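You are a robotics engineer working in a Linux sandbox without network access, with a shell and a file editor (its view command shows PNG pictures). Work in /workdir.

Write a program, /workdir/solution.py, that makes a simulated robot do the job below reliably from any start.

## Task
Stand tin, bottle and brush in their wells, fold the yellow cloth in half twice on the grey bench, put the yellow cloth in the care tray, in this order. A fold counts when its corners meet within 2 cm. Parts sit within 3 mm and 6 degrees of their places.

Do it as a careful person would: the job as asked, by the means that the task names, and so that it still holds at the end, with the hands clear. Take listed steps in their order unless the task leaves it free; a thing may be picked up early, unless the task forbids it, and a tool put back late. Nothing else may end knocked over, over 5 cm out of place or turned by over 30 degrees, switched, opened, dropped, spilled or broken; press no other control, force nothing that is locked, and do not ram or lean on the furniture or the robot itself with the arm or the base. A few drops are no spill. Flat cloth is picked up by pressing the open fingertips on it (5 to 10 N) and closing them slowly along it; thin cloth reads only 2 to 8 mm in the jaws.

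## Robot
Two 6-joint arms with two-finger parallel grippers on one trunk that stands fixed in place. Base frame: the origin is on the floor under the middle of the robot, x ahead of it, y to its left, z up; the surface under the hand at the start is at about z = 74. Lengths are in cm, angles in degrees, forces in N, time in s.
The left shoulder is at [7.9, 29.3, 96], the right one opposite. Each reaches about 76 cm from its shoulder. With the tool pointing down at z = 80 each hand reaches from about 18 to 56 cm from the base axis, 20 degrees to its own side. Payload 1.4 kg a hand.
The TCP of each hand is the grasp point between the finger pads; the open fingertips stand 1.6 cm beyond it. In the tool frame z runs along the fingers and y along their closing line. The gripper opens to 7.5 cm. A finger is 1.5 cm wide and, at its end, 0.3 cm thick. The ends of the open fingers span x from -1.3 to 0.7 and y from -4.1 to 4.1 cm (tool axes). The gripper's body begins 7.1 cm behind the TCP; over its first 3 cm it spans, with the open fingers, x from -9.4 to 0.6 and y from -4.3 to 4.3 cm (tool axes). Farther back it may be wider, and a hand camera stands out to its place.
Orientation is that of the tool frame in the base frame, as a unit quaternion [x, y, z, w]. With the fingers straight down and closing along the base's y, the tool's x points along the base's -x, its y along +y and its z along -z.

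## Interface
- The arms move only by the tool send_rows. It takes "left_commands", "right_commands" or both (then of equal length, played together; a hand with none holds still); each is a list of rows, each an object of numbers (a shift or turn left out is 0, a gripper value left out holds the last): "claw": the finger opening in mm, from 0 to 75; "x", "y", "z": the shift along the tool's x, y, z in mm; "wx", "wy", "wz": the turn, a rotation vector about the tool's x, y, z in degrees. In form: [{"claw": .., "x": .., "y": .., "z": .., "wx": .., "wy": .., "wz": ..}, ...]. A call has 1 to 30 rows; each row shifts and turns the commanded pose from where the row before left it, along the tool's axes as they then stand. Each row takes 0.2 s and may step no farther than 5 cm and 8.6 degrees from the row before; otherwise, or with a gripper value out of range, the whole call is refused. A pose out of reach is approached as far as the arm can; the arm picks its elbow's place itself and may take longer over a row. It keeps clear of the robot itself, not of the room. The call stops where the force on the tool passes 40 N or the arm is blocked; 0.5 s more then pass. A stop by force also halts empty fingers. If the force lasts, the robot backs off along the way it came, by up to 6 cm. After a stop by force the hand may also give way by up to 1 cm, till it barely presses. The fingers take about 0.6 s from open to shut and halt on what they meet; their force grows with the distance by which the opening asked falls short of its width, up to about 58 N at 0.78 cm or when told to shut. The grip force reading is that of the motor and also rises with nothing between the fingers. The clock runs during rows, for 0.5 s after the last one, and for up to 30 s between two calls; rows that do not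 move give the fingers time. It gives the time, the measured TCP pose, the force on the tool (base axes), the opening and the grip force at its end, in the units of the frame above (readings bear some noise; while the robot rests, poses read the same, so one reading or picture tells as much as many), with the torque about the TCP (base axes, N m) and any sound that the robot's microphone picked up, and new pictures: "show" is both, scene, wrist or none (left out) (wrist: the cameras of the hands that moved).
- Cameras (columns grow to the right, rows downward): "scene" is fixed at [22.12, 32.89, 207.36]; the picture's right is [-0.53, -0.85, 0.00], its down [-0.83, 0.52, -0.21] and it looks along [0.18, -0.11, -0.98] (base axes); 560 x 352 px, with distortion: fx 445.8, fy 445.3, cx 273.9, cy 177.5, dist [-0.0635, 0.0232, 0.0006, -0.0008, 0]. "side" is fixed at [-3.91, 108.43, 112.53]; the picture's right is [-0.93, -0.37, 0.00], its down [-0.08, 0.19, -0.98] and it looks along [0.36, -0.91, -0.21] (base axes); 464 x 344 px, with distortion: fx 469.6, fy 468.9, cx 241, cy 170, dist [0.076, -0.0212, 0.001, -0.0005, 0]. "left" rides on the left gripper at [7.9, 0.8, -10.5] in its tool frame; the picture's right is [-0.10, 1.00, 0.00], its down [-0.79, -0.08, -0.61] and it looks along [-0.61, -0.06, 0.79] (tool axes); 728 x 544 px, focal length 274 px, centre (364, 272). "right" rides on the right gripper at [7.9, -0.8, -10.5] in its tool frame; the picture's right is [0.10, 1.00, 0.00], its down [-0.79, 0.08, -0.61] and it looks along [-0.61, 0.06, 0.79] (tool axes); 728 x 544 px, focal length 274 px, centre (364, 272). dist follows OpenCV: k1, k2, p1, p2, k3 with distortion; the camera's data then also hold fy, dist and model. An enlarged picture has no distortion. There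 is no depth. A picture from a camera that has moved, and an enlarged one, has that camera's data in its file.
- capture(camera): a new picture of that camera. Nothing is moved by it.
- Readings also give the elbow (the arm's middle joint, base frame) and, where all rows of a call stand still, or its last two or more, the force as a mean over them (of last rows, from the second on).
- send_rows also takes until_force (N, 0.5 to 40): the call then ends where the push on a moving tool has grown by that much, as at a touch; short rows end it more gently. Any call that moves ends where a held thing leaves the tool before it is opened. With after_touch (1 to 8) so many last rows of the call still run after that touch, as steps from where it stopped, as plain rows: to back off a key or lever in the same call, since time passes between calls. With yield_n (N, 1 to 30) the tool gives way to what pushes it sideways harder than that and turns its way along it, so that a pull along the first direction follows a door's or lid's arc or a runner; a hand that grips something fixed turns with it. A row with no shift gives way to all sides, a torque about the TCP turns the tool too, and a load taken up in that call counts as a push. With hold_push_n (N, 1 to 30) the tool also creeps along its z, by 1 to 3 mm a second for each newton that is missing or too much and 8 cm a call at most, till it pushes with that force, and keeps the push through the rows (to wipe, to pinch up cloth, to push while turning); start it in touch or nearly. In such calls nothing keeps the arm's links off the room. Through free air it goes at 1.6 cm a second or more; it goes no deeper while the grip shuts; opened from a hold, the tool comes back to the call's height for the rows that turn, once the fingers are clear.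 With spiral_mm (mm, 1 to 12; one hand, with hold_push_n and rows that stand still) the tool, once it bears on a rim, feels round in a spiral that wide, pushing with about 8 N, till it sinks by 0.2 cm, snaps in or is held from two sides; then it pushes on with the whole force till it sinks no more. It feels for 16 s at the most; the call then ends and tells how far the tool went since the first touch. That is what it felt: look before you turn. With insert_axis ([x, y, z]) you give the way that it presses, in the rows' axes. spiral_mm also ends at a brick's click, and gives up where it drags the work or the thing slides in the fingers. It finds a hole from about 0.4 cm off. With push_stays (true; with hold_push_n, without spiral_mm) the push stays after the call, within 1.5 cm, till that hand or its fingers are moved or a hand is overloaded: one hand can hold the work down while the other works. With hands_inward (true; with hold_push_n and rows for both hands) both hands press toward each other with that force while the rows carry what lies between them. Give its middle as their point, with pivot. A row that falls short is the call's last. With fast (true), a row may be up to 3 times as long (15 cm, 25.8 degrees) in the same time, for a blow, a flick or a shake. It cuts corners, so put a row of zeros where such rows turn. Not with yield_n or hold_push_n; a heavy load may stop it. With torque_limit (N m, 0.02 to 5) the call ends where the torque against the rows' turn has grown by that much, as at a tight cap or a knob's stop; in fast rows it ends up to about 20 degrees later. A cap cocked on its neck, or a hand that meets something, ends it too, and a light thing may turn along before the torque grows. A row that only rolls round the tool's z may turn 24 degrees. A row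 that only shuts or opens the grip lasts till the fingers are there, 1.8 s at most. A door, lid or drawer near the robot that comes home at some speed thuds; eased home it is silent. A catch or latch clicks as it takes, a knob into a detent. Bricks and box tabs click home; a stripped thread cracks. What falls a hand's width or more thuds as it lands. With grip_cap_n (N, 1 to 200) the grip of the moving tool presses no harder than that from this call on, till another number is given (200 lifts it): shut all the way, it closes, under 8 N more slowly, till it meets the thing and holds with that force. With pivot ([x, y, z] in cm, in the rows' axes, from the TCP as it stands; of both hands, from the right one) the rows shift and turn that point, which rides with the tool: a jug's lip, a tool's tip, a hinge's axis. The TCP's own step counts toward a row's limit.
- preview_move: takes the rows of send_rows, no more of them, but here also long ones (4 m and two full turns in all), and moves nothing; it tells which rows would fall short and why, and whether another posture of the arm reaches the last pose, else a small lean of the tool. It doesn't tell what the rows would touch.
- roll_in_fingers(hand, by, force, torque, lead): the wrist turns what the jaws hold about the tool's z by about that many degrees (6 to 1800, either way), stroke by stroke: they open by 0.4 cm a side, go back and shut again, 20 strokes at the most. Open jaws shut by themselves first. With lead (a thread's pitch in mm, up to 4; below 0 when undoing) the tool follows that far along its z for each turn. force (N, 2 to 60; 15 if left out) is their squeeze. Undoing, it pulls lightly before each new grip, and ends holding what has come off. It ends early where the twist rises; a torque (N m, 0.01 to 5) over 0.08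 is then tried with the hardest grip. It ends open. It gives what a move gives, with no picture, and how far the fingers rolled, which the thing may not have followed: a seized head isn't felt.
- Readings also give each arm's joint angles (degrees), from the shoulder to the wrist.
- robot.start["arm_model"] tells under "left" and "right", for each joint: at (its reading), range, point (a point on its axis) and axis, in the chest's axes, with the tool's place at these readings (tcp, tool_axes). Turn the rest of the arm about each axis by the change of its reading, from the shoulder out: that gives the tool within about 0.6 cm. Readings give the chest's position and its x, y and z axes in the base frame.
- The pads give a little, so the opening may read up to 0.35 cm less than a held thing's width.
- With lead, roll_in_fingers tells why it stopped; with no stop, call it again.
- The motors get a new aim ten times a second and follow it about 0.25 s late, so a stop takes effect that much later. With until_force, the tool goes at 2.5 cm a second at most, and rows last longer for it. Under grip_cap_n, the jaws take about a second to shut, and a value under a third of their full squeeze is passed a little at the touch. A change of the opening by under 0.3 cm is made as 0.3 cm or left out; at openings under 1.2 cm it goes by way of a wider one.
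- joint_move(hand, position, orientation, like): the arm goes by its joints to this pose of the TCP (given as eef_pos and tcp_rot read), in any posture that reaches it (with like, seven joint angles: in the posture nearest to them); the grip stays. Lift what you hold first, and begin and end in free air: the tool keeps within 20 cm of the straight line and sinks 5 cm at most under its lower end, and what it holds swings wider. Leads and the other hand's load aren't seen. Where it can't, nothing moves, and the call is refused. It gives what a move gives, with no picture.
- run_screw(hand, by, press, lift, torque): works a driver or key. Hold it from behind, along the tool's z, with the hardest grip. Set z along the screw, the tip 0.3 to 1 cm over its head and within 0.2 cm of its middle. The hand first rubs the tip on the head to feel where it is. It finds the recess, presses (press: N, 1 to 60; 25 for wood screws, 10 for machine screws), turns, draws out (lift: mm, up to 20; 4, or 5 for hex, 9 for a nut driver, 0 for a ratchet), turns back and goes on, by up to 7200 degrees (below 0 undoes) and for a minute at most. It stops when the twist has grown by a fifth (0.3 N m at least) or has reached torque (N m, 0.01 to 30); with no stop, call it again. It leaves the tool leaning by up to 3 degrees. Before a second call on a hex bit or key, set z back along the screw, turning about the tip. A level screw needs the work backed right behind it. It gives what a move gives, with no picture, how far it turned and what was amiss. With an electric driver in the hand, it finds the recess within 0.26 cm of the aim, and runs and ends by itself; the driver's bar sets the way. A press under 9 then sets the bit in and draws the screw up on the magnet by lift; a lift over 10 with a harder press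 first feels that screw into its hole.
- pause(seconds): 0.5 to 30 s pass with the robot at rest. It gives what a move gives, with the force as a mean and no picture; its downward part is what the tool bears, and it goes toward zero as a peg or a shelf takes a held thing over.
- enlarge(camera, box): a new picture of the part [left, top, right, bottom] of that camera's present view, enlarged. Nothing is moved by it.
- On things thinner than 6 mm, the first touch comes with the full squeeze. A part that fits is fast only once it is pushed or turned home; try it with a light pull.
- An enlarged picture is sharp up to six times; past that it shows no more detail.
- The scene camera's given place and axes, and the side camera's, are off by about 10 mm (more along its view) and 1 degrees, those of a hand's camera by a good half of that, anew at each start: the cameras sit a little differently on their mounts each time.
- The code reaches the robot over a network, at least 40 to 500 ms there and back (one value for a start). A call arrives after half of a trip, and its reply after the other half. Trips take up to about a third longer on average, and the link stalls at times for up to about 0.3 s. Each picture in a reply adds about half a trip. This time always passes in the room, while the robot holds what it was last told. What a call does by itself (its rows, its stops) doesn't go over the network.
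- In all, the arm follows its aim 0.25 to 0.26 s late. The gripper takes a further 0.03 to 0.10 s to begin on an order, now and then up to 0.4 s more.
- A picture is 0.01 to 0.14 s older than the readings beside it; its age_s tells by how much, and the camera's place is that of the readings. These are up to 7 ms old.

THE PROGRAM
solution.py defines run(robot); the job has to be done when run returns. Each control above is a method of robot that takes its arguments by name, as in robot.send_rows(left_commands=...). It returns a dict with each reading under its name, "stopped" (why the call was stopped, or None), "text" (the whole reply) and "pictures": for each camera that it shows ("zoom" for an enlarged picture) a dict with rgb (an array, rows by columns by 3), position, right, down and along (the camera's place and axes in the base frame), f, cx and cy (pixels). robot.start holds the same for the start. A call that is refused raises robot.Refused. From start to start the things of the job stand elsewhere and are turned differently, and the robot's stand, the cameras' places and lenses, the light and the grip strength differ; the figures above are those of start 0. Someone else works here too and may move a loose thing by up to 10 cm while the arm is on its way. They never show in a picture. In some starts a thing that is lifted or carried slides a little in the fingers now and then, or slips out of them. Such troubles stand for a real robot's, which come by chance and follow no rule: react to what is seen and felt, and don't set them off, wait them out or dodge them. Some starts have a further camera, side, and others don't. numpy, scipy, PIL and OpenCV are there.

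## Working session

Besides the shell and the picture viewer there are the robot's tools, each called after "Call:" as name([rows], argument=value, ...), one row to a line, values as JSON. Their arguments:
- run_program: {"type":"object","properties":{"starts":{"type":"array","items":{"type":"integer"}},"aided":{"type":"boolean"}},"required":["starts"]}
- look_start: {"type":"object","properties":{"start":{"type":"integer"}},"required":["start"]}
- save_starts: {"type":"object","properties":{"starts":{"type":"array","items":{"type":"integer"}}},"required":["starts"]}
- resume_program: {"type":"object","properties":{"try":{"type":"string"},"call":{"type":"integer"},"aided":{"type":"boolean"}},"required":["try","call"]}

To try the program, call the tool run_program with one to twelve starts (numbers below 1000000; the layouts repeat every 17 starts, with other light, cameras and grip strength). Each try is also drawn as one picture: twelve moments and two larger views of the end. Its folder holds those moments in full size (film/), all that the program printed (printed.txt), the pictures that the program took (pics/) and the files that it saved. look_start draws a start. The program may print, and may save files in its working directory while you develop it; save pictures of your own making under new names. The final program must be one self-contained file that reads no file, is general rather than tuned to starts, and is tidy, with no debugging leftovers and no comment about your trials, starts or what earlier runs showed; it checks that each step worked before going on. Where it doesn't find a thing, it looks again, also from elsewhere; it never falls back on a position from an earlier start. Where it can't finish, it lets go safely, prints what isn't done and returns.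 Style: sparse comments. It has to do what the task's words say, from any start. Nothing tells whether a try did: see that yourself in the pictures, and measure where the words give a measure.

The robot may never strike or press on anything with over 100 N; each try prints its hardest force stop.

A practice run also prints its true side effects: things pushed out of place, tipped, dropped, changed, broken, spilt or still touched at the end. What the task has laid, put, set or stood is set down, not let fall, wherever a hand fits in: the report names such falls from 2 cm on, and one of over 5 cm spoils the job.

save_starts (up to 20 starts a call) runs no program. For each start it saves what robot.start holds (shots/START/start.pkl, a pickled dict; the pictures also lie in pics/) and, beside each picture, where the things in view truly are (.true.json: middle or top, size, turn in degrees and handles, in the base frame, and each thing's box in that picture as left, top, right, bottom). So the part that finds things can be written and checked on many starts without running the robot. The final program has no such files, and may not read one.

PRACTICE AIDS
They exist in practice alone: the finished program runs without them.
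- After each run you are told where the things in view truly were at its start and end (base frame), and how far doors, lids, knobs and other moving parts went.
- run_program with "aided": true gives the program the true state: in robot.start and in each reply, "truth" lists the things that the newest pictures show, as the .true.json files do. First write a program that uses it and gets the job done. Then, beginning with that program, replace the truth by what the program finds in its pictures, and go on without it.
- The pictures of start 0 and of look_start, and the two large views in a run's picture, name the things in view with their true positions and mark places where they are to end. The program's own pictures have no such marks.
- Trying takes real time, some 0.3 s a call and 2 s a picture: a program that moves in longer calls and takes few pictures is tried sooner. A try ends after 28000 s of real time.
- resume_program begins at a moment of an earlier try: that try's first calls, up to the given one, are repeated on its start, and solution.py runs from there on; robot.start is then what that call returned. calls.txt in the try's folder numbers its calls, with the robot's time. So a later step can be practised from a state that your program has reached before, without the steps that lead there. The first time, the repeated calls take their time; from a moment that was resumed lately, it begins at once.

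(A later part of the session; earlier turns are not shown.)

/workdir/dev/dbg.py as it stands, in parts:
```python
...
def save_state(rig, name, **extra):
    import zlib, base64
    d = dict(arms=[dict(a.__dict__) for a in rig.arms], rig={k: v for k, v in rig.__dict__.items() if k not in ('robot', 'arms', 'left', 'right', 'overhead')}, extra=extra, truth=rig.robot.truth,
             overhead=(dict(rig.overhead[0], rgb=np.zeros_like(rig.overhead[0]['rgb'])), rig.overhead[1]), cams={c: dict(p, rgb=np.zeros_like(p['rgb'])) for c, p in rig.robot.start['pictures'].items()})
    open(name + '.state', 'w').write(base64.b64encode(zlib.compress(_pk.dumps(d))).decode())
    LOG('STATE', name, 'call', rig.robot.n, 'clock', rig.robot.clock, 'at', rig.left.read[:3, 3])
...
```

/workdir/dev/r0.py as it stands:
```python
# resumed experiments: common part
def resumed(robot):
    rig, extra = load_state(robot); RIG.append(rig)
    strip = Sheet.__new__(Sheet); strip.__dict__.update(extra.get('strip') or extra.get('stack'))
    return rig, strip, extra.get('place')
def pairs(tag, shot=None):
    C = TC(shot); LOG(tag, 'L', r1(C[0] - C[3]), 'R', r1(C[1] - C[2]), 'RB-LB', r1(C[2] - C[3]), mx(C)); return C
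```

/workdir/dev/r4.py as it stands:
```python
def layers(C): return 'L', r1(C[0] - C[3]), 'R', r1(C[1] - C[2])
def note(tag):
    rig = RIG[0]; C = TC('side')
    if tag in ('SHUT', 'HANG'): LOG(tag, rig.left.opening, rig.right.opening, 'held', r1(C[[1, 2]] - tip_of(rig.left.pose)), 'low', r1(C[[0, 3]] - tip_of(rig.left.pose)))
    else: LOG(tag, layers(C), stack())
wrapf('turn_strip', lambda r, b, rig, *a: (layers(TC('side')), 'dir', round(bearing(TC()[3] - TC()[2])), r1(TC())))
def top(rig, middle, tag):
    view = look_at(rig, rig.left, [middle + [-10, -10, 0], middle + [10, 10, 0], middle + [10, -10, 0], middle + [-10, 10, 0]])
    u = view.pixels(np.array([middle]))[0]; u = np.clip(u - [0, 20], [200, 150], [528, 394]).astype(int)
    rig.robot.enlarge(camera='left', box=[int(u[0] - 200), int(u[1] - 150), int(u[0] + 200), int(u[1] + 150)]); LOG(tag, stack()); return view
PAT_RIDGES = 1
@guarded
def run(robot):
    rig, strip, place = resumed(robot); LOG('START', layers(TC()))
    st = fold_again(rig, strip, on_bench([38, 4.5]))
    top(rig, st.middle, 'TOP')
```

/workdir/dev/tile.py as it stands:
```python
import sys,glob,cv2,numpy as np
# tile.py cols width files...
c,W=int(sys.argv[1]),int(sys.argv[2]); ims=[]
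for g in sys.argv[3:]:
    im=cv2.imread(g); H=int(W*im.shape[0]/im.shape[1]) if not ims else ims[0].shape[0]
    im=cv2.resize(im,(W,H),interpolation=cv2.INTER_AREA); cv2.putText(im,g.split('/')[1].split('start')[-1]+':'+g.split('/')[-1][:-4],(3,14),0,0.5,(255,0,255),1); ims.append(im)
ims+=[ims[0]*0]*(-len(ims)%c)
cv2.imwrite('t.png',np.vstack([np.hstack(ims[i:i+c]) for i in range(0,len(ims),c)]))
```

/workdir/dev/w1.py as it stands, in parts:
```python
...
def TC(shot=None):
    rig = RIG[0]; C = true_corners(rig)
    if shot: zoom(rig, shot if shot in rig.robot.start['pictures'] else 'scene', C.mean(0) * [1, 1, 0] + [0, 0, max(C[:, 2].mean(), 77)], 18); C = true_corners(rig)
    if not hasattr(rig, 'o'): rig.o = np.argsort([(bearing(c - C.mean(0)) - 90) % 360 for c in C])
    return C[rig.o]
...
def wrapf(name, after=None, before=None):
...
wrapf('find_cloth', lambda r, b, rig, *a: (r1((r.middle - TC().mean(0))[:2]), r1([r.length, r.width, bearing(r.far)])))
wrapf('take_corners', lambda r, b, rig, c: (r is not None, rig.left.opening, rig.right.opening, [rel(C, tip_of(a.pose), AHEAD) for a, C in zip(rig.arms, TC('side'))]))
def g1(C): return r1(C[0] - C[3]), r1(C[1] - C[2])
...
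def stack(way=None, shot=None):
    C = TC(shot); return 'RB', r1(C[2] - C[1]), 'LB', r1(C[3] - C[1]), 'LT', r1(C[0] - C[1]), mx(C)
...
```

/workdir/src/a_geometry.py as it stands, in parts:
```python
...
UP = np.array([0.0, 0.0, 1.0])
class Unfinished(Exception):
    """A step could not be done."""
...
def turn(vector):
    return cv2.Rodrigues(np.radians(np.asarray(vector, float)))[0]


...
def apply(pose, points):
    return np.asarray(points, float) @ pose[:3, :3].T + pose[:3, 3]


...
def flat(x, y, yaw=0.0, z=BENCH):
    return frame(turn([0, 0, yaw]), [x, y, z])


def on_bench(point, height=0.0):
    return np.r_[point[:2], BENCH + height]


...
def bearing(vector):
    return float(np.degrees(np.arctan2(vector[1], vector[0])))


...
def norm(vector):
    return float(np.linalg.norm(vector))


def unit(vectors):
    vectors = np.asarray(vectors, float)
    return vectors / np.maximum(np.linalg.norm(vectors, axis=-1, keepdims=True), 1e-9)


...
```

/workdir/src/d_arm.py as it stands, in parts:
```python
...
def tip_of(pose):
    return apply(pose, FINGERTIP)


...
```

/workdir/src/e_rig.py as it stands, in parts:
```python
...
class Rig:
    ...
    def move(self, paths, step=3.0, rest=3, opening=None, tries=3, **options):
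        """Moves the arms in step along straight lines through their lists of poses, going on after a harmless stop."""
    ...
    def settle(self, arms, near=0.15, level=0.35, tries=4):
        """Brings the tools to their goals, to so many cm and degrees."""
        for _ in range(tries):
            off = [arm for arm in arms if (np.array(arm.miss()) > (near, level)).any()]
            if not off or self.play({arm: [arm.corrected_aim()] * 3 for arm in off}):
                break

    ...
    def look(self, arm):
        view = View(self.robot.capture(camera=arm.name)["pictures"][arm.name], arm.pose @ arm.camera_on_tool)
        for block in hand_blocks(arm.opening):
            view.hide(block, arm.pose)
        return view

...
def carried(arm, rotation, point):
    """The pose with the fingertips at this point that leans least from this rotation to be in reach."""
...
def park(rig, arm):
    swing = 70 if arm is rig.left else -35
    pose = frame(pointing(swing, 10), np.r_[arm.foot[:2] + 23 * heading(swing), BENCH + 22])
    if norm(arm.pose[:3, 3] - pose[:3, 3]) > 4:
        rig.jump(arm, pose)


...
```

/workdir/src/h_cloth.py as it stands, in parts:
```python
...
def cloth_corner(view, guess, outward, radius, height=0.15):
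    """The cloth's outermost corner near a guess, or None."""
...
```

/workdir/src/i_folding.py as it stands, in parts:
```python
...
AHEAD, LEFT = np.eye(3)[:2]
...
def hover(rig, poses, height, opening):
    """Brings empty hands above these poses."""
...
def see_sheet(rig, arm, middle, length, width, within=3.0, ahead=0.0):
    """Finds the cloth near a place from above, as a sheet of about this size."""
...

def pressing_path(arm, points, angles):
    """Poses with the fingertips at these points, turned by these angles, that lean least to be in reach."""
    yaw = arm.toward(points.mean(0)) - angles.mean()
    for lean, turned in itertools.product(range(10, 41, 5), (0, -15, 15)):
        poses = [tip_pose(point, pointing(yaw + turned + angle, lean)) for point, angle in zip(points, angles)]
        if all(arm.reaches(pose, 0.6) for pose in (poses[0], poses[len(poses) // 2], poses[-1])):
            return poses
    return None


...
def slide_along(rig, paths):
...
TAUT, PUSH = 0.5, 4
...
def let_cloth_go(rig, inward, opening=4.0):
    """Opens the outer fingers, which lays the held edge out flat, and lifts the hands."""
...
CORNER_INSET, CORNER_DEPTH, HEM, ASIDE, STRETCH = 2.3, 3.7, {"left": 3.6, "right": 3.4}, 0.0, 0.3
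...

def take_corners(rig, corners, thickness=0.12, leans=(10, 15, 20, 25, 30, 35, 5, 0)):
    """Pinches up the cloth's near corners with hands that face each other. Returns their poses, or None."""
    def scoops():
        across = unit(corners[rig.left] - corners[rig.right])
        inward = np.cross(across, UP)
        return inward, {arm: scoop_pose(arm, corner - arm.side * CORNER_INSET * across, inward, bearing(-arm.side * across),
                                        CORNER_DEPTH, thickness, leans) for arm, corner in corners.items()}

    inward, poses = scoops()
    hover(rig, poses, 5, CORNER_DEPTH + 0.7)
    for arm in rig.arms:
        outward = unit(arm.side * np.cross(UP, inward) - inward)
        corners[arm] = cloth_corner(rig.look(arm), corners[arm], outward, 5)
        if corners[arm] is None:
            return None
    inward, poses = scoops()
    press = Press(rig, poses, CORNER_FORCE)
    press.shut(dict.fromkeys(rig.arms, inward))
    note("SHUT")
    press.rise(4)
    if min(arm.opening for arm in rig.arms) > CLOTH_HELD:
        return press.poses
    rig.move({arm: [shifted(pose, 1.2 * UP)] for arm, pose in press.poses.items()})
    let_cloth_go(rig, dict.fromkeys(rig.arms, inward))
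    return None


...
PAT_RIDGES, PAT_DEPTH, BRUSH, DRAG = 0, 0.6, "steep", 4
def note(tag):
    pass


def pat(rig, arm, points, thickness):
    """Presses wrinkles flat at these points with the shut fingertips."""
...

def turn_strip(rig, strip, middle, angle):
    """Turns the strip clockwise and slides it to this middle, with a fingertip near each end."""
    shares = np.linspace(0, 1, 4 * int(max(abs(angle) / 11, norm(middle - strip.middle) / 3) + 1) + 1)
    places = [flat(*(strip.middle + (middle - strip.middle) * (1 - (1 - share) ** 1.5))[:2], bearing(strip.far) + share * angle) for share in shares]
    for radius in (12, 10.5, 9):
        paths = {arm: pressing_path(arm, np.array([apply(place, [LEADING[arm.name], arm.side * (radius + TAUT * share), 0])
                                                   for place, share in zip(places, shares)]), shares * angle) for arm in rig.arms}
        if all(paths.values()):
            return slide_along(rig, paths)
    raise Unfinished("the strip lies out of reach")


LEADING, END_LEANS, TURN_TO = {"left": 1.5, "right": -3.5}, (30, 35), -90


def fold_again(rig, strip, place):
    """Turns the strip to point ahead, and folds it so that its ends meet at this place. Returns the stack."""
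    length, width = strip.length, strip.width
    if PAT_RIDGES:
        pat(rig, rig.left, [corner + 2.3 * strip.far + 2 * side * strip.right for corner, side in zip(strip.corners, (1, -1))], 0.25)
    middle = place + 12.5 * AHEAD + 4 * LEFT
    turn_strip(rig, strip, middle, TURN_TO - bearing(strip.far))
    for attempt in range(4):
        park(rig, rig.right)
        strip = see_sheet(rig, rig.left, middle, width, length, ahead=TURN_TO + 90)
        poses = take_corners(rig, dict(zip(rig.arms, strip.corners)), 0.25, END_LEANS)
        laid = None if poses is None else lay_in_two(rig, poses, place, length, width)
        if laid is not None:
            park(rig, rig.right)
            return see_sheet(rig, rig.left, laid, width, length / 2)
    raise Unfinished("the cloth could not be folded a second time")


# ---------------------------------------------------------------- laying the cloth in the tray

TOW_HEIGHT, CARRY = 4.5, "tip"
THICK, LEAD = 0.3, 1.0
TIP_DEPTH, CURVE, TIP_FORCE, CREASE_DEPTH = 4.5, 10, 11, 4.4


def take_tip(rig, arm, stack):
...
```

View /workdir/t.png

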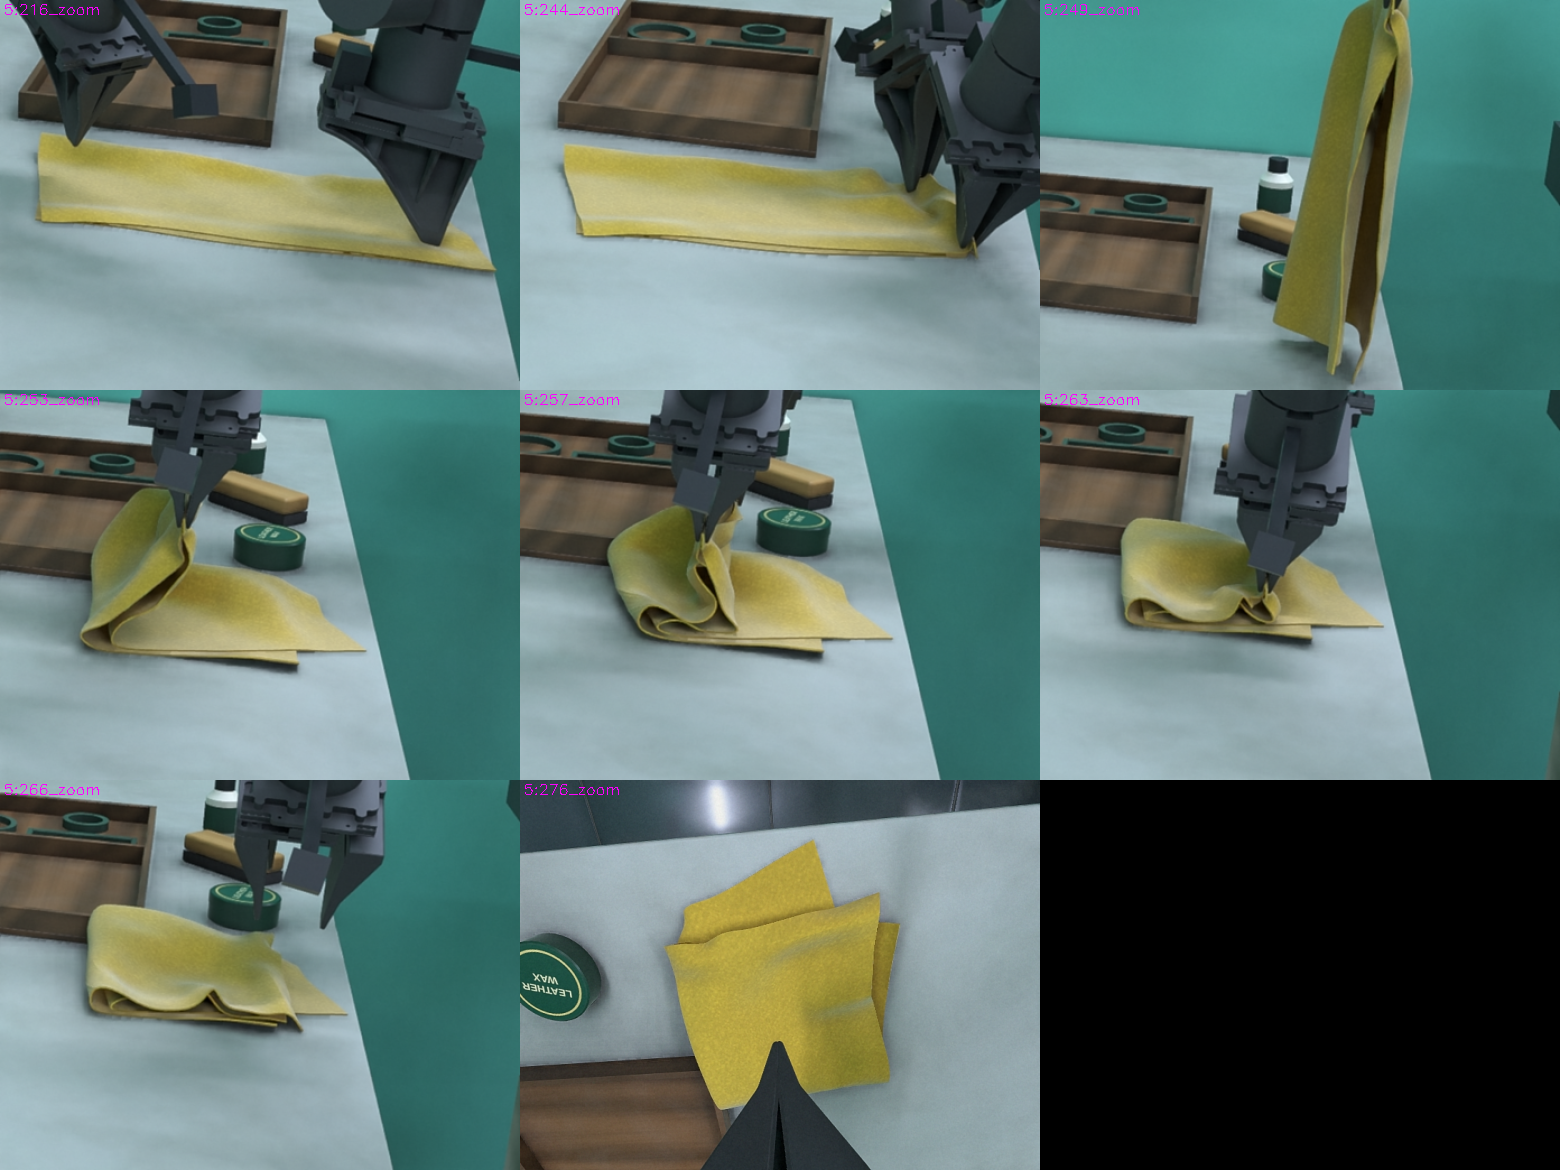

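```bash
cd /workdir && sed -n 1,62p runs/062_start5/dbg.txt | cut -c1-200 | sed 's/T=\[[^]]*\]//g'; sed -n 175,200p runs/062_start5/calls.txt | cut -c1-100
```

```text
resumed, off by [-0.01  0.01 -0.01  0.   -0.01 -0.02]
START ('L', [0.4, -0.6, 0.4], 'R', [0.2, -0.2, 0.1])
  #1 joint_move t=184.2 real=1.9 {'hand': 'left'} l p=[39.35, 25.73, 89.6] F=[3.0, 0.5, 0.2]  w=0.00 g=40 
  #2 send_rows t=185.2 real=1.4 {'left_commands': 2} l p=[39.72, 25.72, 89.42] F=[3.1, -1.4, 0.5]  w=0.00 g=41 
  #3 send_rows t=187.2 real=2.8 {'left_commands': 7} l p=[39.5, 25.7, 79.41] F=[-0.3, 0.3, 0.8]  w=0.00 g=41 
  #4 send_rows t=188.5 real=1.8 {'left_commands': 4} l p=[39.63, 25.68, 78.13] F=[0.6, 0.8, 1.7]  w=0.00 g=41 
  #5 send_rows t=189.7 real=1.5 {'left_commands': 3} l p=[39.52, 25.5, 78.23] F=[1.9, 0.4, -0.9]  w=0.00 g=41 
  #6 send_rows t=192.7 real=9.1 {'left_commands': 12} l p=[39.5, 25.58, 78.32] F=[-0.9, 0.0, -1.6]  w=0.00 g=42 
  #7 send_rows t=195.7 real=5.0 {'left_commands': 12} l p=[39.86, 0.22, 78.6] F=[-4.1, 3.1, -0.3]  w=0.00 g=41 
  #8 send_rows t=196.9 real=1.7 {'left_commands': 3} l p=[40.16, 0.22, 78.65] F=[2.1, -3.0, 0.5]  w=0.00 g=41 
  #9 send_rows t=199.8 real=9.5 {'left_commands': 12} l p=[39.9, 0.62, 77.97] F=[-0.4, 0.0, -1.5]  w=0.00 g=41 
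  #10 send_rows t=200.8 real=1.5 {'left_commands': 2} l p=[40.21, 0.41, 81.8] F=[-0.3, -0.8, -0.6]  w=0.00 g=40 
PAT ([-0.3, -0.7, 0.1], [-0.0, -0.2, 0.2])
  #11 send_rows t=202.3 real=2.2 {'left_commands': 4} l p=[40.17, 0.63, 84.72] F=[-0.7, -0.4, -1.2]  w=0.00 g=40 
  #12 joint_move t=203.6 real=2.1 {'hand': 'left'} l p=[44.88, 25.0, 88.95] F=[3.6, -0.7, 0.2]  w=0.00 g=41 
  #13 send_rows t=204.6 real=2.5 {'left_commands': 2} l p=[45.61, 24.93, 89.07] F=[3.1, 0.7, 0.4]  w=0.00 g=42 
  #14 joint_move t=206.3 real=3.0 {'hand': 'right'} r p=[40.67, 3.03, 90.2] F=[-4.1, -2.9, -1.0]  w=3.82 g=0 
  #15 send_rows t=207.3 real=1.6 {'right_commands': 2} r p=[41.09, 2.56, 90.21] F=[-3.2, -2.9, -1.2]  w=3.82 g=0 
  #16 send_rows t=209.3 real=2.9 {'left_commands': 7, 'right_commands': 7} l p=[45.25, 24.64, 78.49] F=[0.0, 1.0, 2.0]  w=0.00 g=40 r p=[40.89, 2.63, 78.74] F=[1.3, 0.9, 0.8] T=[
  #17 send_rows t=210.7 real=1.9 {'left_commands': 4, 'right_commands': 4} l p=[45.12, 24.69, 76.69] F=[0.6, 0.4, 0.9]  w=0.00 g=41 r p=[40.91, 2.75, 77.14] F=[0.4, 1.0, 1.4] T=[
  #18 send_rows t=211.9 real=1.6 {'left_commands': 3, 'right_commands': 3} l p=[45.2, 24.96, 76.63] F=[-2.0, 1.2, 0.9]  w=0.00 g=41 r p=[41.02, 2.64, 77.06] F=[0.7, 1.6, 1.0] T=[-
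  #19 send_rows t=213.1 real=1.5 {'left_commands': 3, 'right_commands': 3} l p=[45.54, 24.89, 76.71] F=[-3.1, 0.9, 1.6]  w=0.00 g=41 r p=[41.13, 2.51, 77.13] F=[1.5, 1.8, -0.3] T=
  #20 send_rows t=214.2 real=2.0 {'right_commands': 3} r p=[41.18, 2.6, 76.98] F=[2.5, 2.3, -0.4]  w=0.00 g=39 
  #21 send_rows t=215.8 real=5.0 {'left_commands': 5, 'right_commands': 5} l p=[45.51, 24.92, 75.83] F=[-0.1, -0.6, 2.6]  w=0.00 g=41 r p=[41.08, 2.71, 76.37] F=[-0.6, -0.3, 1.3] 
  #22 send_rows t=217.0 real=5.8 {'left_commands': 3, 'right_commands': 3} l p=[45.55, 24.88, 75.82] F=[-0.7, 0.4, 4.2]  w=0.00 g=41 r p=[41.09, 2.72, 76.34] F=[0.3, -0.9, 2.8] T
  #23 send_rows t=218.6 real=7.5 {'left_commands': 5, 'right_commands': 5} l p=[47.72, 24.37, 75.8] F=[-3.7, 1.0, 4.5]  w=0.00 g=41 r p=[40.97, 2.73, 76.39] F=[3.0, 1.7, 5.8] T=[-
  #24 send_rows t=220.2 real=8.4 {'left_commands': 5, 'right_commands': 5} l p=[50.8, 22.41, 75.83] F=[-3.4, 1.9, 3.9]  w=0.00 g=40 r p=[39.64, 2.42, 76.42] F=[4.4, 2.7, 5.2] T=[-0
  #25 send_rows t=221.7 real=8.4 {'left_commands': 5, 'right_commands': 5} l p=[53.32, 19.98, 75.87] F=[-3.1, 1.8, 3.3]  w=0.00 g=41 r p=[37.66, 2.68, 76.42] F=[3.9, 2.8, 5.3] T=[
  #26 send_rows t=223.3 real=9.5 {'left_commands': 5, 'right_commands': 5} l p=[55.67, 17.55, 75.9] F=[-4.1, 1.0, 2.4]  w=0.00 g=41 r p=[36.45, 3.22, 76.43] F=[3.4, 1.4, 5.9] T=[-
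  #27 send_rows t=224.9 real=9.7 {'left_commands': 5, 'right_commands': 5} l p=[57.29, 15.22, 75.91] F=[-5.7, 1.1, 4.1]  w=0.00 g=41 r p=[35.0, 4.43, 76.42] F=[2.0, -0.3, 3.5] T=
  #28 send_rows t=226.5 real=7.7 {'left_commands': 5, 'right_commands': 5} l p=[58.95, 12.89, 75.93] F=[-5.8, 2.5, 4.1]  w=0.00 g=41 r p=[34.31, 5.74, 76.47] F=[-1.0, -3.5, 1.4] 
  #29 send_rows t=228.1 real=8.2 {'left_commands': 5, 'right_commands': 5} l p=[60.19, 10.49, 75.97] F=[-6.6, 1.8, 3.1]  w=0.00 g=40 r p=[34.38, 7.24, 76.48] F=[-1.3, -4.0, 3.0] 
  #30 send_rows t=229.7 real=9.0 {'left_commands': 5, 'right_commands': 5} l p=[60.83, 8.02, 76.02] F=[-6.1, 2.9, 3.0]  w=0.00 g=41 r p=[34.52, 9.15, 76.49] F=[-1.0, -4.3, 2.6] T=[
SHORT ['left hand out of reach, approached as far as the arm can: row 3 (row 3: the arm would meet the other arm; short by 0.4 cm and 2.0 degrees)']
  #31 send_rows t=230.8 real=6.0 {'left_commands': 5, 'right_commands': 5} l p=[61.12, 6.75, 76.02] F=[-6.3, 3.0, 2.9]  w=0.00 g=41 r p=[34.95, 10.74, 76.51] F=[-1.9, -5.8, 3.4] T=
SHORT ['left hand out of reach, approached as far as the arm can: row 1 (row 1: the arm would meet the other arm; short by 2.7 cm and 6.0 degrees)']
  #32 send_rows t=231.6 real=4.8 {'left_commands': 4, 'right_commands': 4} l p=[61.04, 6.46, 76.0] F=[-6.6, 3.1, 3.9]  w=0.00 g=41 r p=[34.95, 11.78, 76.4] F=[-1.5, -5.1, 7.7] T=[
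SHORT ['left hand out of reach, approached as far as the arm can: row 1 (row 1: the arm would meet the other arm; short by 1.1 cm and 3.0 degrees)', 'right hand out of reach, approached as far as the 
  #33 send_rows t=232.4 real=4.1 {'left_commands': 11, 'right_commands': 11} l p=[60.74, 6.16, 76.07] F=[-5.6, 2.5, 0.7]  w=0.00 g=41 r p=[34.94, 11.78, 76.42] F=[-2.0, -5.8, 7.0]
SHORT ['right hand out of reach, approached as far as the arm can: row 1 (row 1: the arm would meet the other arm; short by 3.6 cm and 1.0 degrees)']
  #34 send_rows t=233.2 real=4.1 {'left_commands': 9, 'right_commands': 9} l p=[60.9, 6.08, 77.4] F=[-6.0, 2.4, 0.0]  w=0.00 g=40 r p=[34.94, 11.78, 76.42] F=[-1.9, -6.3, 7.1] T=[
SHORT ['right hand out of reach, approached as far as the arm can: row 1 (row 1: the arm would meet the other arm; short by 4.5 cm and 1.0 degrees)']
  #35 send_rows t=234.0 real=4.0 {'left_commands': 7, 'right_commands': 7} l p=[61.07, 6.96, 78.89] F=[-1.2, -0.2, 0.1]  w=0.00 g=41 r p=[34.95, 11.76, 76.45] F=[-1.7, -4.3, 7.0] 
  #36 enlarge t=234.0 real=2.1 {'camera': 'side', 'box': [295, 171, 432, 273]} 
TURN_STRIP (('L', [-0.6, 0.4, 0.0], 'R', [-0.5, 0.3, 0.2]), 'dir', 4, [63.8, 16.9, 74.1, 34.0, 14.7, 74.3, 34.5, 14.4, 74.1, 64.4, 16.5, 74.1])
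  #37 joint_move t=236.0 real=6.5 {'hand': 'right'} r p=[22.99, -46.37, 96.58] F=[1.3, -0.6, 1.5]  w=0.00 g=39 
  #38 send_rows t=237.0 real=1.5 {'right_commands': 2} r p=[23.02, -46.35, 96.56] F=[1.3, -0.2, 2.0]  w=0.00 g=39 
  #39 send_rows t=238.6 real=2.3 {'left_commands': 5} l p=[60.32, 7.37, 85.42] F=[4.5, -2.6, 0.7]  w=0.00 g=41 
  #40 joint_move t=239.8 real=1.8 {'hand': 'left'} l p=[36.75, 6.03, 89.8] F=[1.0, -0.9, -0.2]  w=0.00 g=40 
  #41 send_rows t=240.8 real=1.3 {'left_commands': 2} l p=[36.86, 6.17, 89.76] F=[1.9, -1.6, 0.6]  w=0.00 g=40 
  #42 send_rows t=242.2 real=2.7 {'left_commands': 4} l p=[36.85, 6.19, 89.75] F=[1.3, -1.5, 0.7]  w=0.00 g=41 
  #43 capture t=242.2 real=1.3 {'camera': 'left'} 
SEE_SHEET [14.3, 28.8]
  #44 joint_move t=243.5 real=1.9 {'hand': 'left'} l p=[34.36, 9.35, 89.13] F=[2.5, -1.2, -0.2]  w=0.00 g=40 
  #45 send_rows t=244.5 real=1.4 {'left_commands': 2} l p=[34.96, 8.88, 89.32] F=[2.2, -2.0, -1.0]  w=0.00 g=41 
  #46 send_rows t=250.8 real=7.8 {'right_commands': 28} r p=[38.29, -0.19, 89.84] F=[-3.6, -2.9, -1.1]  w=0.00 g=39 
  #47 send_rows t=252.8 real=3.9 {'left_commands': 7, 'right_commands': 7} l p=[34.87, 9.15, 80.34] F=[0.6, 0.5, 1.4]  w=4.46 g=0 r p=[38.09, -0.35, 80.98] F=[0.7, 0.5, 1.5] T=[-0
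  #48 capture t=252.8 real=1.3 {'camera': 'left'} 
CLOTH_CORNER [(1, [-0.1, 0.0], [0.2]), (2, [-0.6, 0.1], [0.1])]
  #49 capture t=252.8 real=1.8 {'camera': 'right'} 
CLOTH_CORNER []
  #50 send_rows t=254.6 real=3.5 {'left_commands': 5, 'right_commands': 5} l p=[34.45, 9.31, 76.83] F=[-0.2, -0.5, 1.6]  w=4.46 g=0 r p=[38.09, -0.54, 77.36] F=[1.0, 1.1, 1.5] T=[-0
175 226.5 s send_rows
176 228.1 s send_rows
177 229.7 s send_rows
178 230.8 s send_rows
179 231.6 s send_rows
180 232.4 s send_rows
181 233.2 s send_rows
182 234.0 s send_rows
183 234.1 s enlarge
184 236.0 s joint_move
185 237.0 s send_rows
186 238.6 s send_rows
187 239.8 s joint_move
188 240.8 s send_rows
189 242.2 s send_rows
190 242.2 s capture
191 243.5 s joint_move
192 244.5 s send_rows
193 250.8 s send_rows
194 252.8 s send_rows
195 252.8 s capture
196 253.0 s capture
197 254.6 s send_rows
198 255.8 s send_rows
199 257.0 s send_rows
200 258.1 s send_rows
```

```bash
cd /workdir && python3 - <<'E'
s=open('src/i_folding.py').read()
s=s.replace("def pressing_path(arm, points, angles):","def pressing_path(arm, points, angles, least=10):").replace("range(10, 41, 5), (0, -15, 15)","range(least, 41, 5), (0, -15, 15)")
s=s.replace('''def take_corners(rig, corners, thickness=0.12, leans=(10, 15, 20, 25, 30, 35, 5, 0)):''','''def take_corners(rig, corners, depth=CORNER_DEPTH, thickness=0.12, leans=(10, 15, 20, 25, 30, 35, 5, 0)):''')
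s=s.replace("CORNER_DEPTH, thickness, leans) for arm","depth, thickness, leans) for arm").replace("hover(rig, poses, 5, CORNER_DEPTH + 0.7)","hover(rig, poses, 5, depth + 0.7)")
a=s.index("def turn_strip"); b=s.index("# ---------------------------------------------------------------- laying the cloth")
s=s[:a]+'''def turn_strip(rig, strip, middle, angle):
    """Turns the strip clockwise and slides it to this middle, with a fingertip near each end."""
    shares = np.linspace(0, 1, 4 * int(max(abs(angle) / 11, norm(middle - strip.middle) / 3) + 1) + 1)
    shifts = (middle - strip.middle)[:2] * np.c_[1 - (1 - shares) ** 1.5, shares ** 2]
    places = [flat(*strip.middle[:2] + shift, bearing(strip.far) + share * angle) for share, shift in zip(shares, shifts)]
    for radius in (12, 10.5, 9):
        paths = {arm: pressing_path(arm, np.array([apply(place, [LEADING[arm.name], arm.side * (radius + TAUT * share), 0])
                                                   for place, share in zip(places, shares)]), shares * angle, 25) for arm in rig.arms}
        if all(paths.values()):
            return slide_along(rig, paths)
    raise Unfinished("the strip lies out of reach")


LEADING, END_LEANS, TURN_TO = {"left": 1.5, "right": -2.5}, (30, 35), -85
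END_DEPTH, END_HEM, END_ROLL, END_LOW = 3.0, 2.6, 30, 2.0


def fold_over(rig, poses, strip, crease):
    """Draws the strip back by its held end till its middle is this far ahead, and lays that end on the other."""
    way, across = strip.far, -strip.right
    span = norm((tip_of(poses[rig.left]) - tip_of(poses[rig.right]))[:2])
    back = max(strip.middle[0] - crease, 0) * way
    corners = dict(zip(rig.arms, strip.corners[[3, 2]] - back))

    def follow(path, **options):
        middle = sum(corners.values()) / 2
        change = turn([0, 0, bearing(way) - bearing(strip.far)])
        rig.move({arm: [carried(arm, turn(share * END_ROLL * across) @ change @ poses[arm][:3, :3],
                                middle + arm.side * span / 2 * across - short * way + height * UP) for short, height, share in path]
                  for arm in rig.arms}, **options)

    follow([(25 + norm(back) / 8, 7, 0), (23.4, 8, 0), (18, 11, 0.2)], step=1.2, rest=0)
    seen = set()
    for stop in ((11, 10.5, 0.5), (END_HEM + 3.5, 6.5, 0.8)):
        follow([stop], step=1.0)
        note("STOP")
        for arm in rig.arms:
            corner = cloth_corner(rig.look(arm), corners[arm], unit(arm.side * across + way), 3 if arm in seen else 6)
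            if corner is not None:
                corners[arm] = corner
                seen.add(arm)
        across = unit(corners[rig.left] - corners[rig.right])
        way = np.cross(across, UP)
    follow([(END_HEM + 1.2, END_LOW + 1.7, 1), (END_HEM, END_LOW, 1)], step=1.0)
    rig.settle(rig.arms, 0.15, 1.0, 2)
    note("LAID")
    let_cloth_go(rig, dict.fromkeys(rig.arms, -way), 3.0)
    return sum(corners.values()) / 2 - 7.5 * way


def fold_again(rig, strip, place):
    """Turns the strip to point ahead, and folds it so that its crease lies at this place. Returns the stack."""
    length, width = strip.length, strip.width
    if PAT_RIDGES:
        pat(rig, rig.left, [corner + 2.3 * strip.far + 2 * side * strip.right for corner, side in zip(strip.corners, (1, -1))], 0.25)
    middle = place + 17 * AHEAD + 2 * LEFT
    turn_strip(rig, strip, middle, TURN_TO - bearing(strip.far))
    return fold_turned(rig, middle, place, length, width)


def fold_turned(rig, middle, place, length, width):
    for attempt in range(4):
        park(rig, rig.right)
        strip = see_sheet(rig, rig.left, middle, width, length, ahead=TURN_TO + 90)
        poses = take_corners(rig, dict(zip(rig.arms, strip.corners)), END_DEPTH, 0.25, END_LEANS)
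        if poses is not None:
            laid = fold_over(rig, poses, strip, place[0])
            park(rig, rig.right)
            return see_sheet(rig, rig.left, laid, width, length / 2)
    raise Unfinished("the cloth could not be folded a second time")


'''+s[b:]
open('src/i_folding.py','w').write(s)
s=open('dev/w1.py').read()
s=s.replace("lambda r, b, rig, c: (r is not None, rig.left.opening","lambda r, b, rig, c, *a: (r is not None, rig.left.opening")
open('dev/w1.py','w').write(s)
s=open('dev/r4.py').read()
s=s.replace("on_bench([38, 4.5])","on_bench([34, 4.5])")
s=s.replace("PAT_RIDGES = 1","""PAT_RIDGES = 1
_ft = fold_turned
def fold_turned(rig, middle, place, length, width):
    park(rig, rig.right); save_state(rig, 'turned', args=(middle, place, length, width)); return _ft(rig, middle, place, length, width)
wrapf('fold_over', lambda r, b, rig, *a: (layers(TC('side')), stack()))""")
open('dev/r4.py','w').write(s)
E
dev/build.sh dev/dbg.py dev/w1.py dev/states.py dev/r0.py dev/r4.py && python3 -c "import solution"
```

```text
(no output)
```

Call:
resume_program(try="053_start5", call=147, aided=true)

```text
start 5: the program ran to its end; ended at 297 s after 86 calls; force stops 0; side effects: none; picture: runs/063_start5/film.png
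truly, at the start (base frame, cm): green wax tin middle [39.3, -16.3, 75.2], turned -105.0 degrees; wooden polishing brush middle [40.0, -29.9, 75.4], turned 47.0 degrees; leather cream bottle middle [40.9, -39.4, 77.4], turned -84.0 degrees; yellow cloth middle [54.2, 11.4, 74.1], its own corners [[38.5, 27.0, 74.1], [38.6, -3.2, 74.1], [69.0, -3.7, 74.1], [68.9, 26.6, 74.1]], 100% lying open; grey bench top [73.7, -9.7, 74.0], turned -90.0 degrees; care tray top [57.5, -17.0, 74.6], turned -90.0 degrees
truly, at the end (base frame, cm): green wax tin middle [39.3, -16.3, 75.2], turned -105.0 degrees; wooden polishing brush middle [40.0, -29.9, 75.4], turned 47.0 degrees; leather cream bottle middle [40.9, -39.4, 77.4], turned -84.0 degrees; yellow cloth middle [38.3, -0.8, 74.5], its own corners [[45.2, 7.4, 75.5], [42.8, 7.1, 74.7], [43.1, 7.4, 74.1], [42.1, 7.9, 74.1]], 28% lying open; grey bench top [73.7, -9.7, 74.0], turned -90.0 degrees; care tray top [57.5, -17.0, 74.6], turned -90.0 degrees; wooden care tray middle [57.5, -24.2, 75.2], turned -90.0 degrees
```

```bash
cd /workdir; grep -v '^  #' runs/063_start5/dbg.txt | cut -c1-220; python3 dev/tile.py 3 520 runs/063_start5/pics/*_zoom.png
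```

```text
resumed, off by [-0.01  0.01 -0.01  0.   -0.01 -0.02]
START ('L', [0.4, -0.6, 0.4], 'R', [0.2, -0.2, 0.1])
PAT ([-0.4, -0.7, 0.1], [-0.1, -0.2, 0.2])
SHORT ['left hand out of reach, approached as far as the arm can: row 1 (row 1: the arm would meet the other arm; short by 1.0 cm and 0.0 degrees)', 'right hand out of reach, approached as far as the arm can: row 1 (row 
SHORT ['left hand out of reach, approached as far as the arm can: row 1 (row 1: the arm would meet the other arm; short by 1.3 cm and 4.0 degrees)', 'right hand out of reach, approached as far as the arm can: row 1 (row 
SHORT ['left hand out of reach, approached as far as the arm can: row 1 (row 1: the arm would meet the other arm; short by 1.5 cm and 3.0 degrees)', 'right hand out of reach, approached as far as the arm can: row 1 (row 
TURN_STRIP (('L', [-0.9, 0.4, 0.0], 'R', [-0.4, 0.1, 0.1]), 'dir', 7, [64.0, 15.0, 74.1, 34.8, 10.9, 74.2, 35.2, 10.8, 74.1, 64.9, 14.6, 74.1])
STATE turned call 37 clock 236.7 at [62.11  4.73 77.65]
SEE_SHEET [14.1, 28.7]
CLOTH_CORNER [(1, [0.0, 0.1], [0.2]), (2, [-0.5, 0.2], [0.1])]
CLOTH_CORNER []
SHUT 0.32 0.22 held [-0.4, 1.4, -0.1, -0.6, 1.5, 0.3] low [25.9, 6.1, -0.1, 26.8, 5.7, -0.1]
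TAKE_CORNERS (True, 0.32, 0.22, [[25.3, 6.3, 0.1], [-2.6, 10.4, 4.2]])
STOP ('L', [-0.9, 0.4, 0.0], 'R', [-0.0, -0.1, -0.4]) ('RB', [0.0, 0.1, 0.4], 'LB', [8.4, 0.8, -10.1], 'LT', [7.5, 1.2, -10.1], 'max 13.5')
CLOTH_CORNER [(3, [-0.3, 0.0], [0.1]), (0, [0.6, -0.4], [0.1])]
CLOTH_CORNER []
STOP ('L', [-0.9, 0.3, 0.0], 'R', [-0.0, -0.1, -0.5]) ('RB', [0.0, 0.1, 0.5], 'LB', [5.6, 2.5, -6.2], 'LT', [4.7, 2.8, -6.2], 'max 9.1')
CLOTH_CORNER [(3, [-0.3, 0.1], [0.1]), (0, [0.6, -0.2], [0.1])]
CLOTH_CORNER []
LAID ('L', [-0.9, 0.5, 0.0], 'R', [-0.0, -0.1, -0.4]) ('RB', [0.0, 0.1, 0.4], 'LB', [2.8, 0.9, -1.5], 'LT', [1.9, 1.4, -1.5], 'max 3.5')
FOLD_OVER (('L', [-1.0, 0.5, 0.0], 'R', [2.4, 0.3, 0.8]), ('RB', [-2.4, -0.3, -0.8], 'LB', [-2.1, 0.0, -1.4], 'LT', [-3.1, 0.5, -1.4], 'max 3.4'))
SEE_SHEET [14.6, 15.6]
FOLD_AGAIN ('RB', [-2.4, -0.3, -0.8], 'LB', [-2.1, 0.0, -1.4], 'LT', [-3.1, 0.5, -1.4], 'max 3.4')
TOP ('RB', [-2.4, -0.3, -0.8], 'LB', [-2.1, 0.0, -1.4], 'LT', [-3.1, 0.5, -1.4], 'max 3.4')
```

View /workdir/t.png

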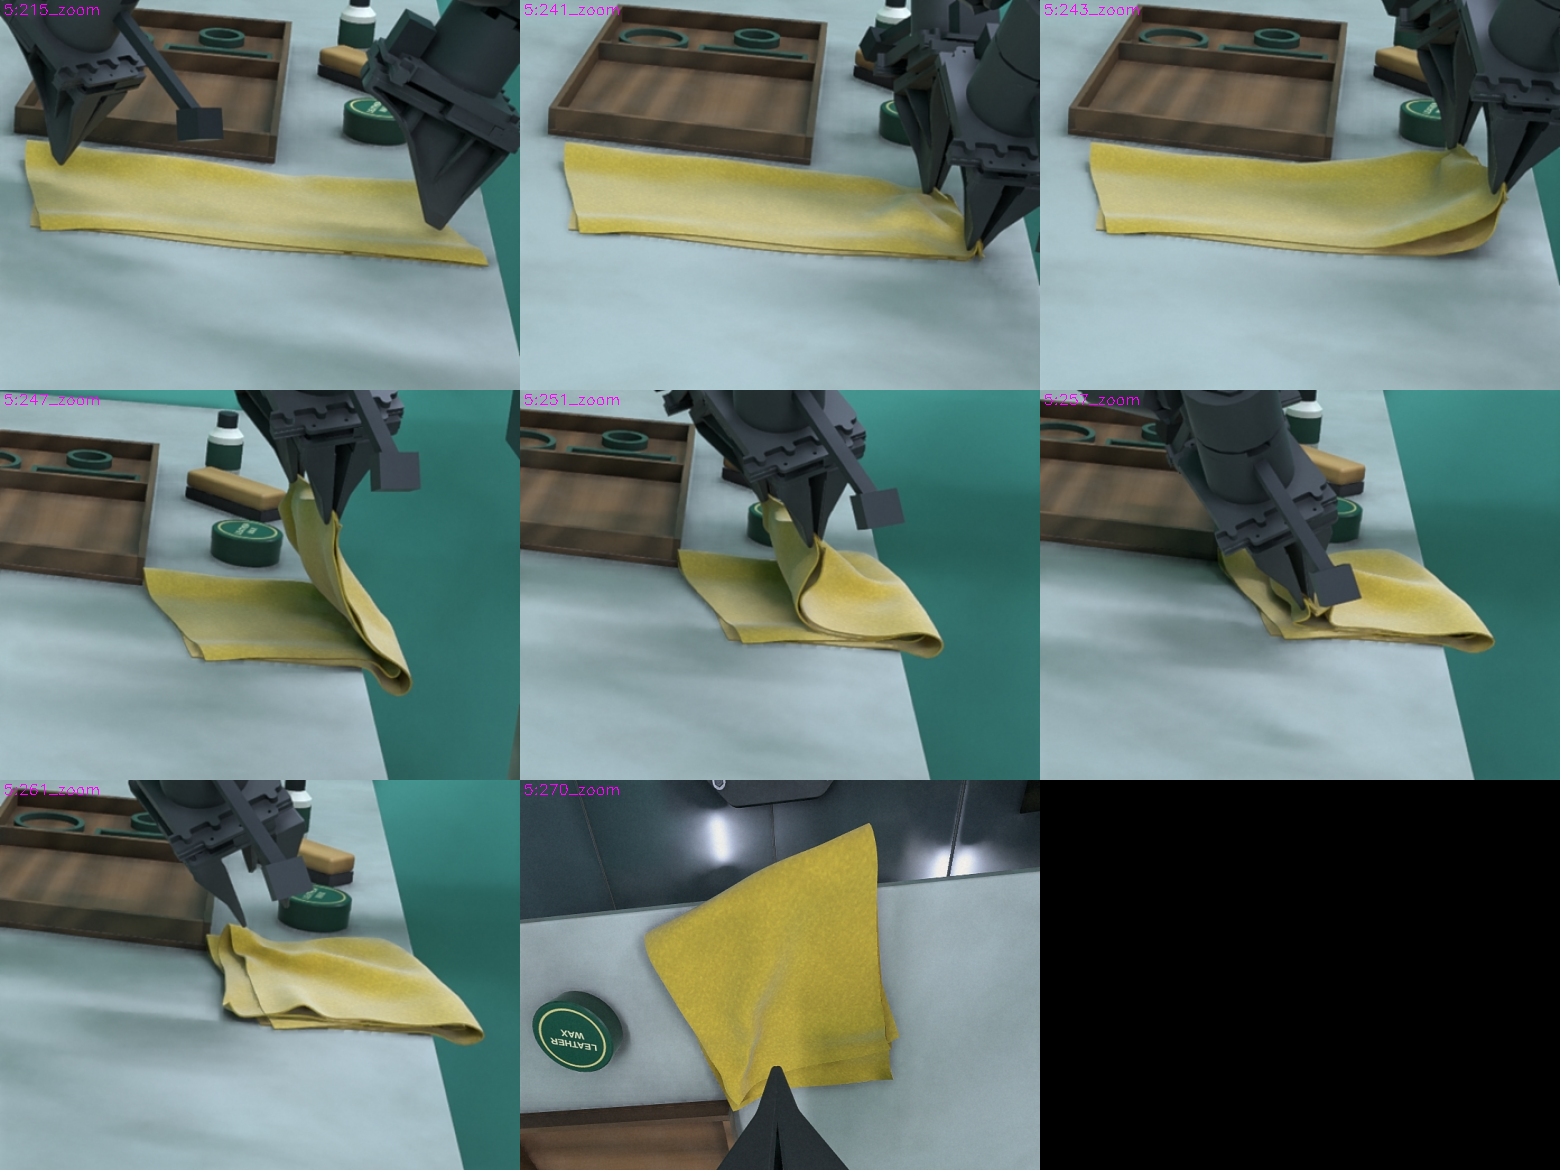

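```bash
cd /workdir && grep -o 'real=[0-9.]*' runs/063_start5/dbg.txt | cut -d= -f2 | awk '{s+=$1; if(NR==37) print s} END{print s}'; sed -n 30,44p runs/063_start5/dbg.txt | cut -c1-330 | sed 's/T=\[[^]]*\]//g'; grep -n "184 " runs/063_start5/calls.txt | head -3; nproc
```

```text
150.6
406.4
  #27 send_rows t=225.1 real=8.3 {'left_commands': 5, 'right_commands': 5} l p=[58.45, 16.21, 75.96] F=[-4.8, 2.1, 2.4]  w=0.00 g=40 r p=[36.09, 5.68, 76.85] F=[2.5, -0.5, 3.3]  w=0.00 g=39 
  #28 send_rows t=226.7 real=6.7 {'left_commands': 5, 'right_commands': 5} l p=[59.82, 12.74, 75.97] F=[-6.2, 1.8, 2.9]  w=0.00 g=41 r p=[35.03, 5.92, 76.8] F=[0.5, -1.3, 2.9]  w=0.00 g=39 
  #29 send_rows t=228.3 real=7.6 {'left_commands': 5, 'right_commands': 5} l p=[61.0, 8.85, 76.0] F=[-7.1, 3.0, 2.9]  w=0.00 g=41 r p=[34.66, 6.36, 76.77] F=[-0.7, -3.2, 2.4]  w=0.00 g=39 
  #30 send_rows t=229.9 real=9.8 {'left_commands': 5, 'right_commands': 5} l p=[61.65, 4.6, 76.05] F=[-6.4, 3.1, 3.5]  w=0.00 g=41 r p=[34.9, 7.05, 76.71] F=[-0.5, -2.9, 2.7]  w=0.00 g=39 
  #31 send_rows t=231.3 real=5.8 {'left_commands': 4, 'right_commands': 4} l p=[61.66, 4.59, 76.06] F=[-0.7, 1.4, 3.6]  w=0.00 g=41 r p=[34.93, 7.1, 76.69] F=[-0.8, -4.5, 2.9]  w=0.00 g=39 
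SHORT ['left hand out of reach, approached as far as the arm can: row 1 (row 1: the arm would meet the other arm; short by 1.0 cm and 0.0 degrees)', 'right hand out of reach, approached as far as the arm can: row 1 (row 1: the arm would meet the other arm; short by 1.8 cm and 1.0 degrees)']
  #32 send_rows t=232.1 real=3.7 {'left_commands': 11, 'right_commands': 11} l p=[62.56, 4.55, 77.97] F=[-5.2, 2.5, 1.6]  w=0.00 g=40 r p=[35.02, 7.15, 77.39] F=[-2.4, -3.3, 0.0]  w=0.00 g=39 
SHORT ['left hand out of reach, approached as far as the arm can: row 1 (row 1: the arm would meet the other arm; short by 1.3 cm and 4.0 degrees)', 'right hand out of reach, approached as far as the arm can: row 1 (row 1: the arm would meet the other arm; short by 2.8 cm and 1.0 degrees)']
  #33 send_rows t=232.9 real=2.4 {'left_commands': 9, 'right_commands': 9} l p=[62.13, 4.73, 77.67] F=[-4.4, 1.9, 0.0]  w=0.00 g=41 r p=[34.94, 7.06, 77.34] F=[-1.5, -2.6, 1.1]  w=0.00 g=39 
SHORT ['left hand out of reach, approached as far as the arm can: row 1 (row 1: the arm would meet the other arm; short by 1.5 cm and 3.0 degrees)', 'right hand out of reach, approached as far as the arm can: row 1 (row 1: the arm would meet the other arm; short by 4.0 cm and 1.0 degrees)']
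  #34 send_rows t=233.7 real=1.3 {'left_commands': 7, 'right_commands': 7} l p=[62.13, 4.73, 77.67] F=[-4.8, 1.4, 0.4]  w=0.00 g=41 r p=[34.95, 7.07, 77.34] F=[-0.9, -3.5, 0.8]  w=0.00 g=39 
  #35 enlarge t=233.7 real=1.7 {'camera': 'side', 'box': [296, 168, 429, 267]} 
TURN_STRIP (('L', [-0.9, 0.4, 0.0], 'R', [-0.4, 0.1, 0.1]), 'dir', 7, [64.0, 15.0, 74.1, 34.8, 10.9, 74.2, 35.2, 10.8, 74.1, 64.9, 14.6, 74.1])
  #36 joint_move t=235.7 real=4.1 {'hand': 'right'} r p=[23.12, -46.56, 96.53] F=[1.3, -1.0, 0.4]  w=0.00 g=39 
  #37 send_rows t=236.7 real=1.3 {'right_commands': 2} r p=[23.1, -46.42, 96.52] F=[2.0, -0.6, 0.5]  w=0.00 g=39 
184:184 236.7 s send_rows
2
```

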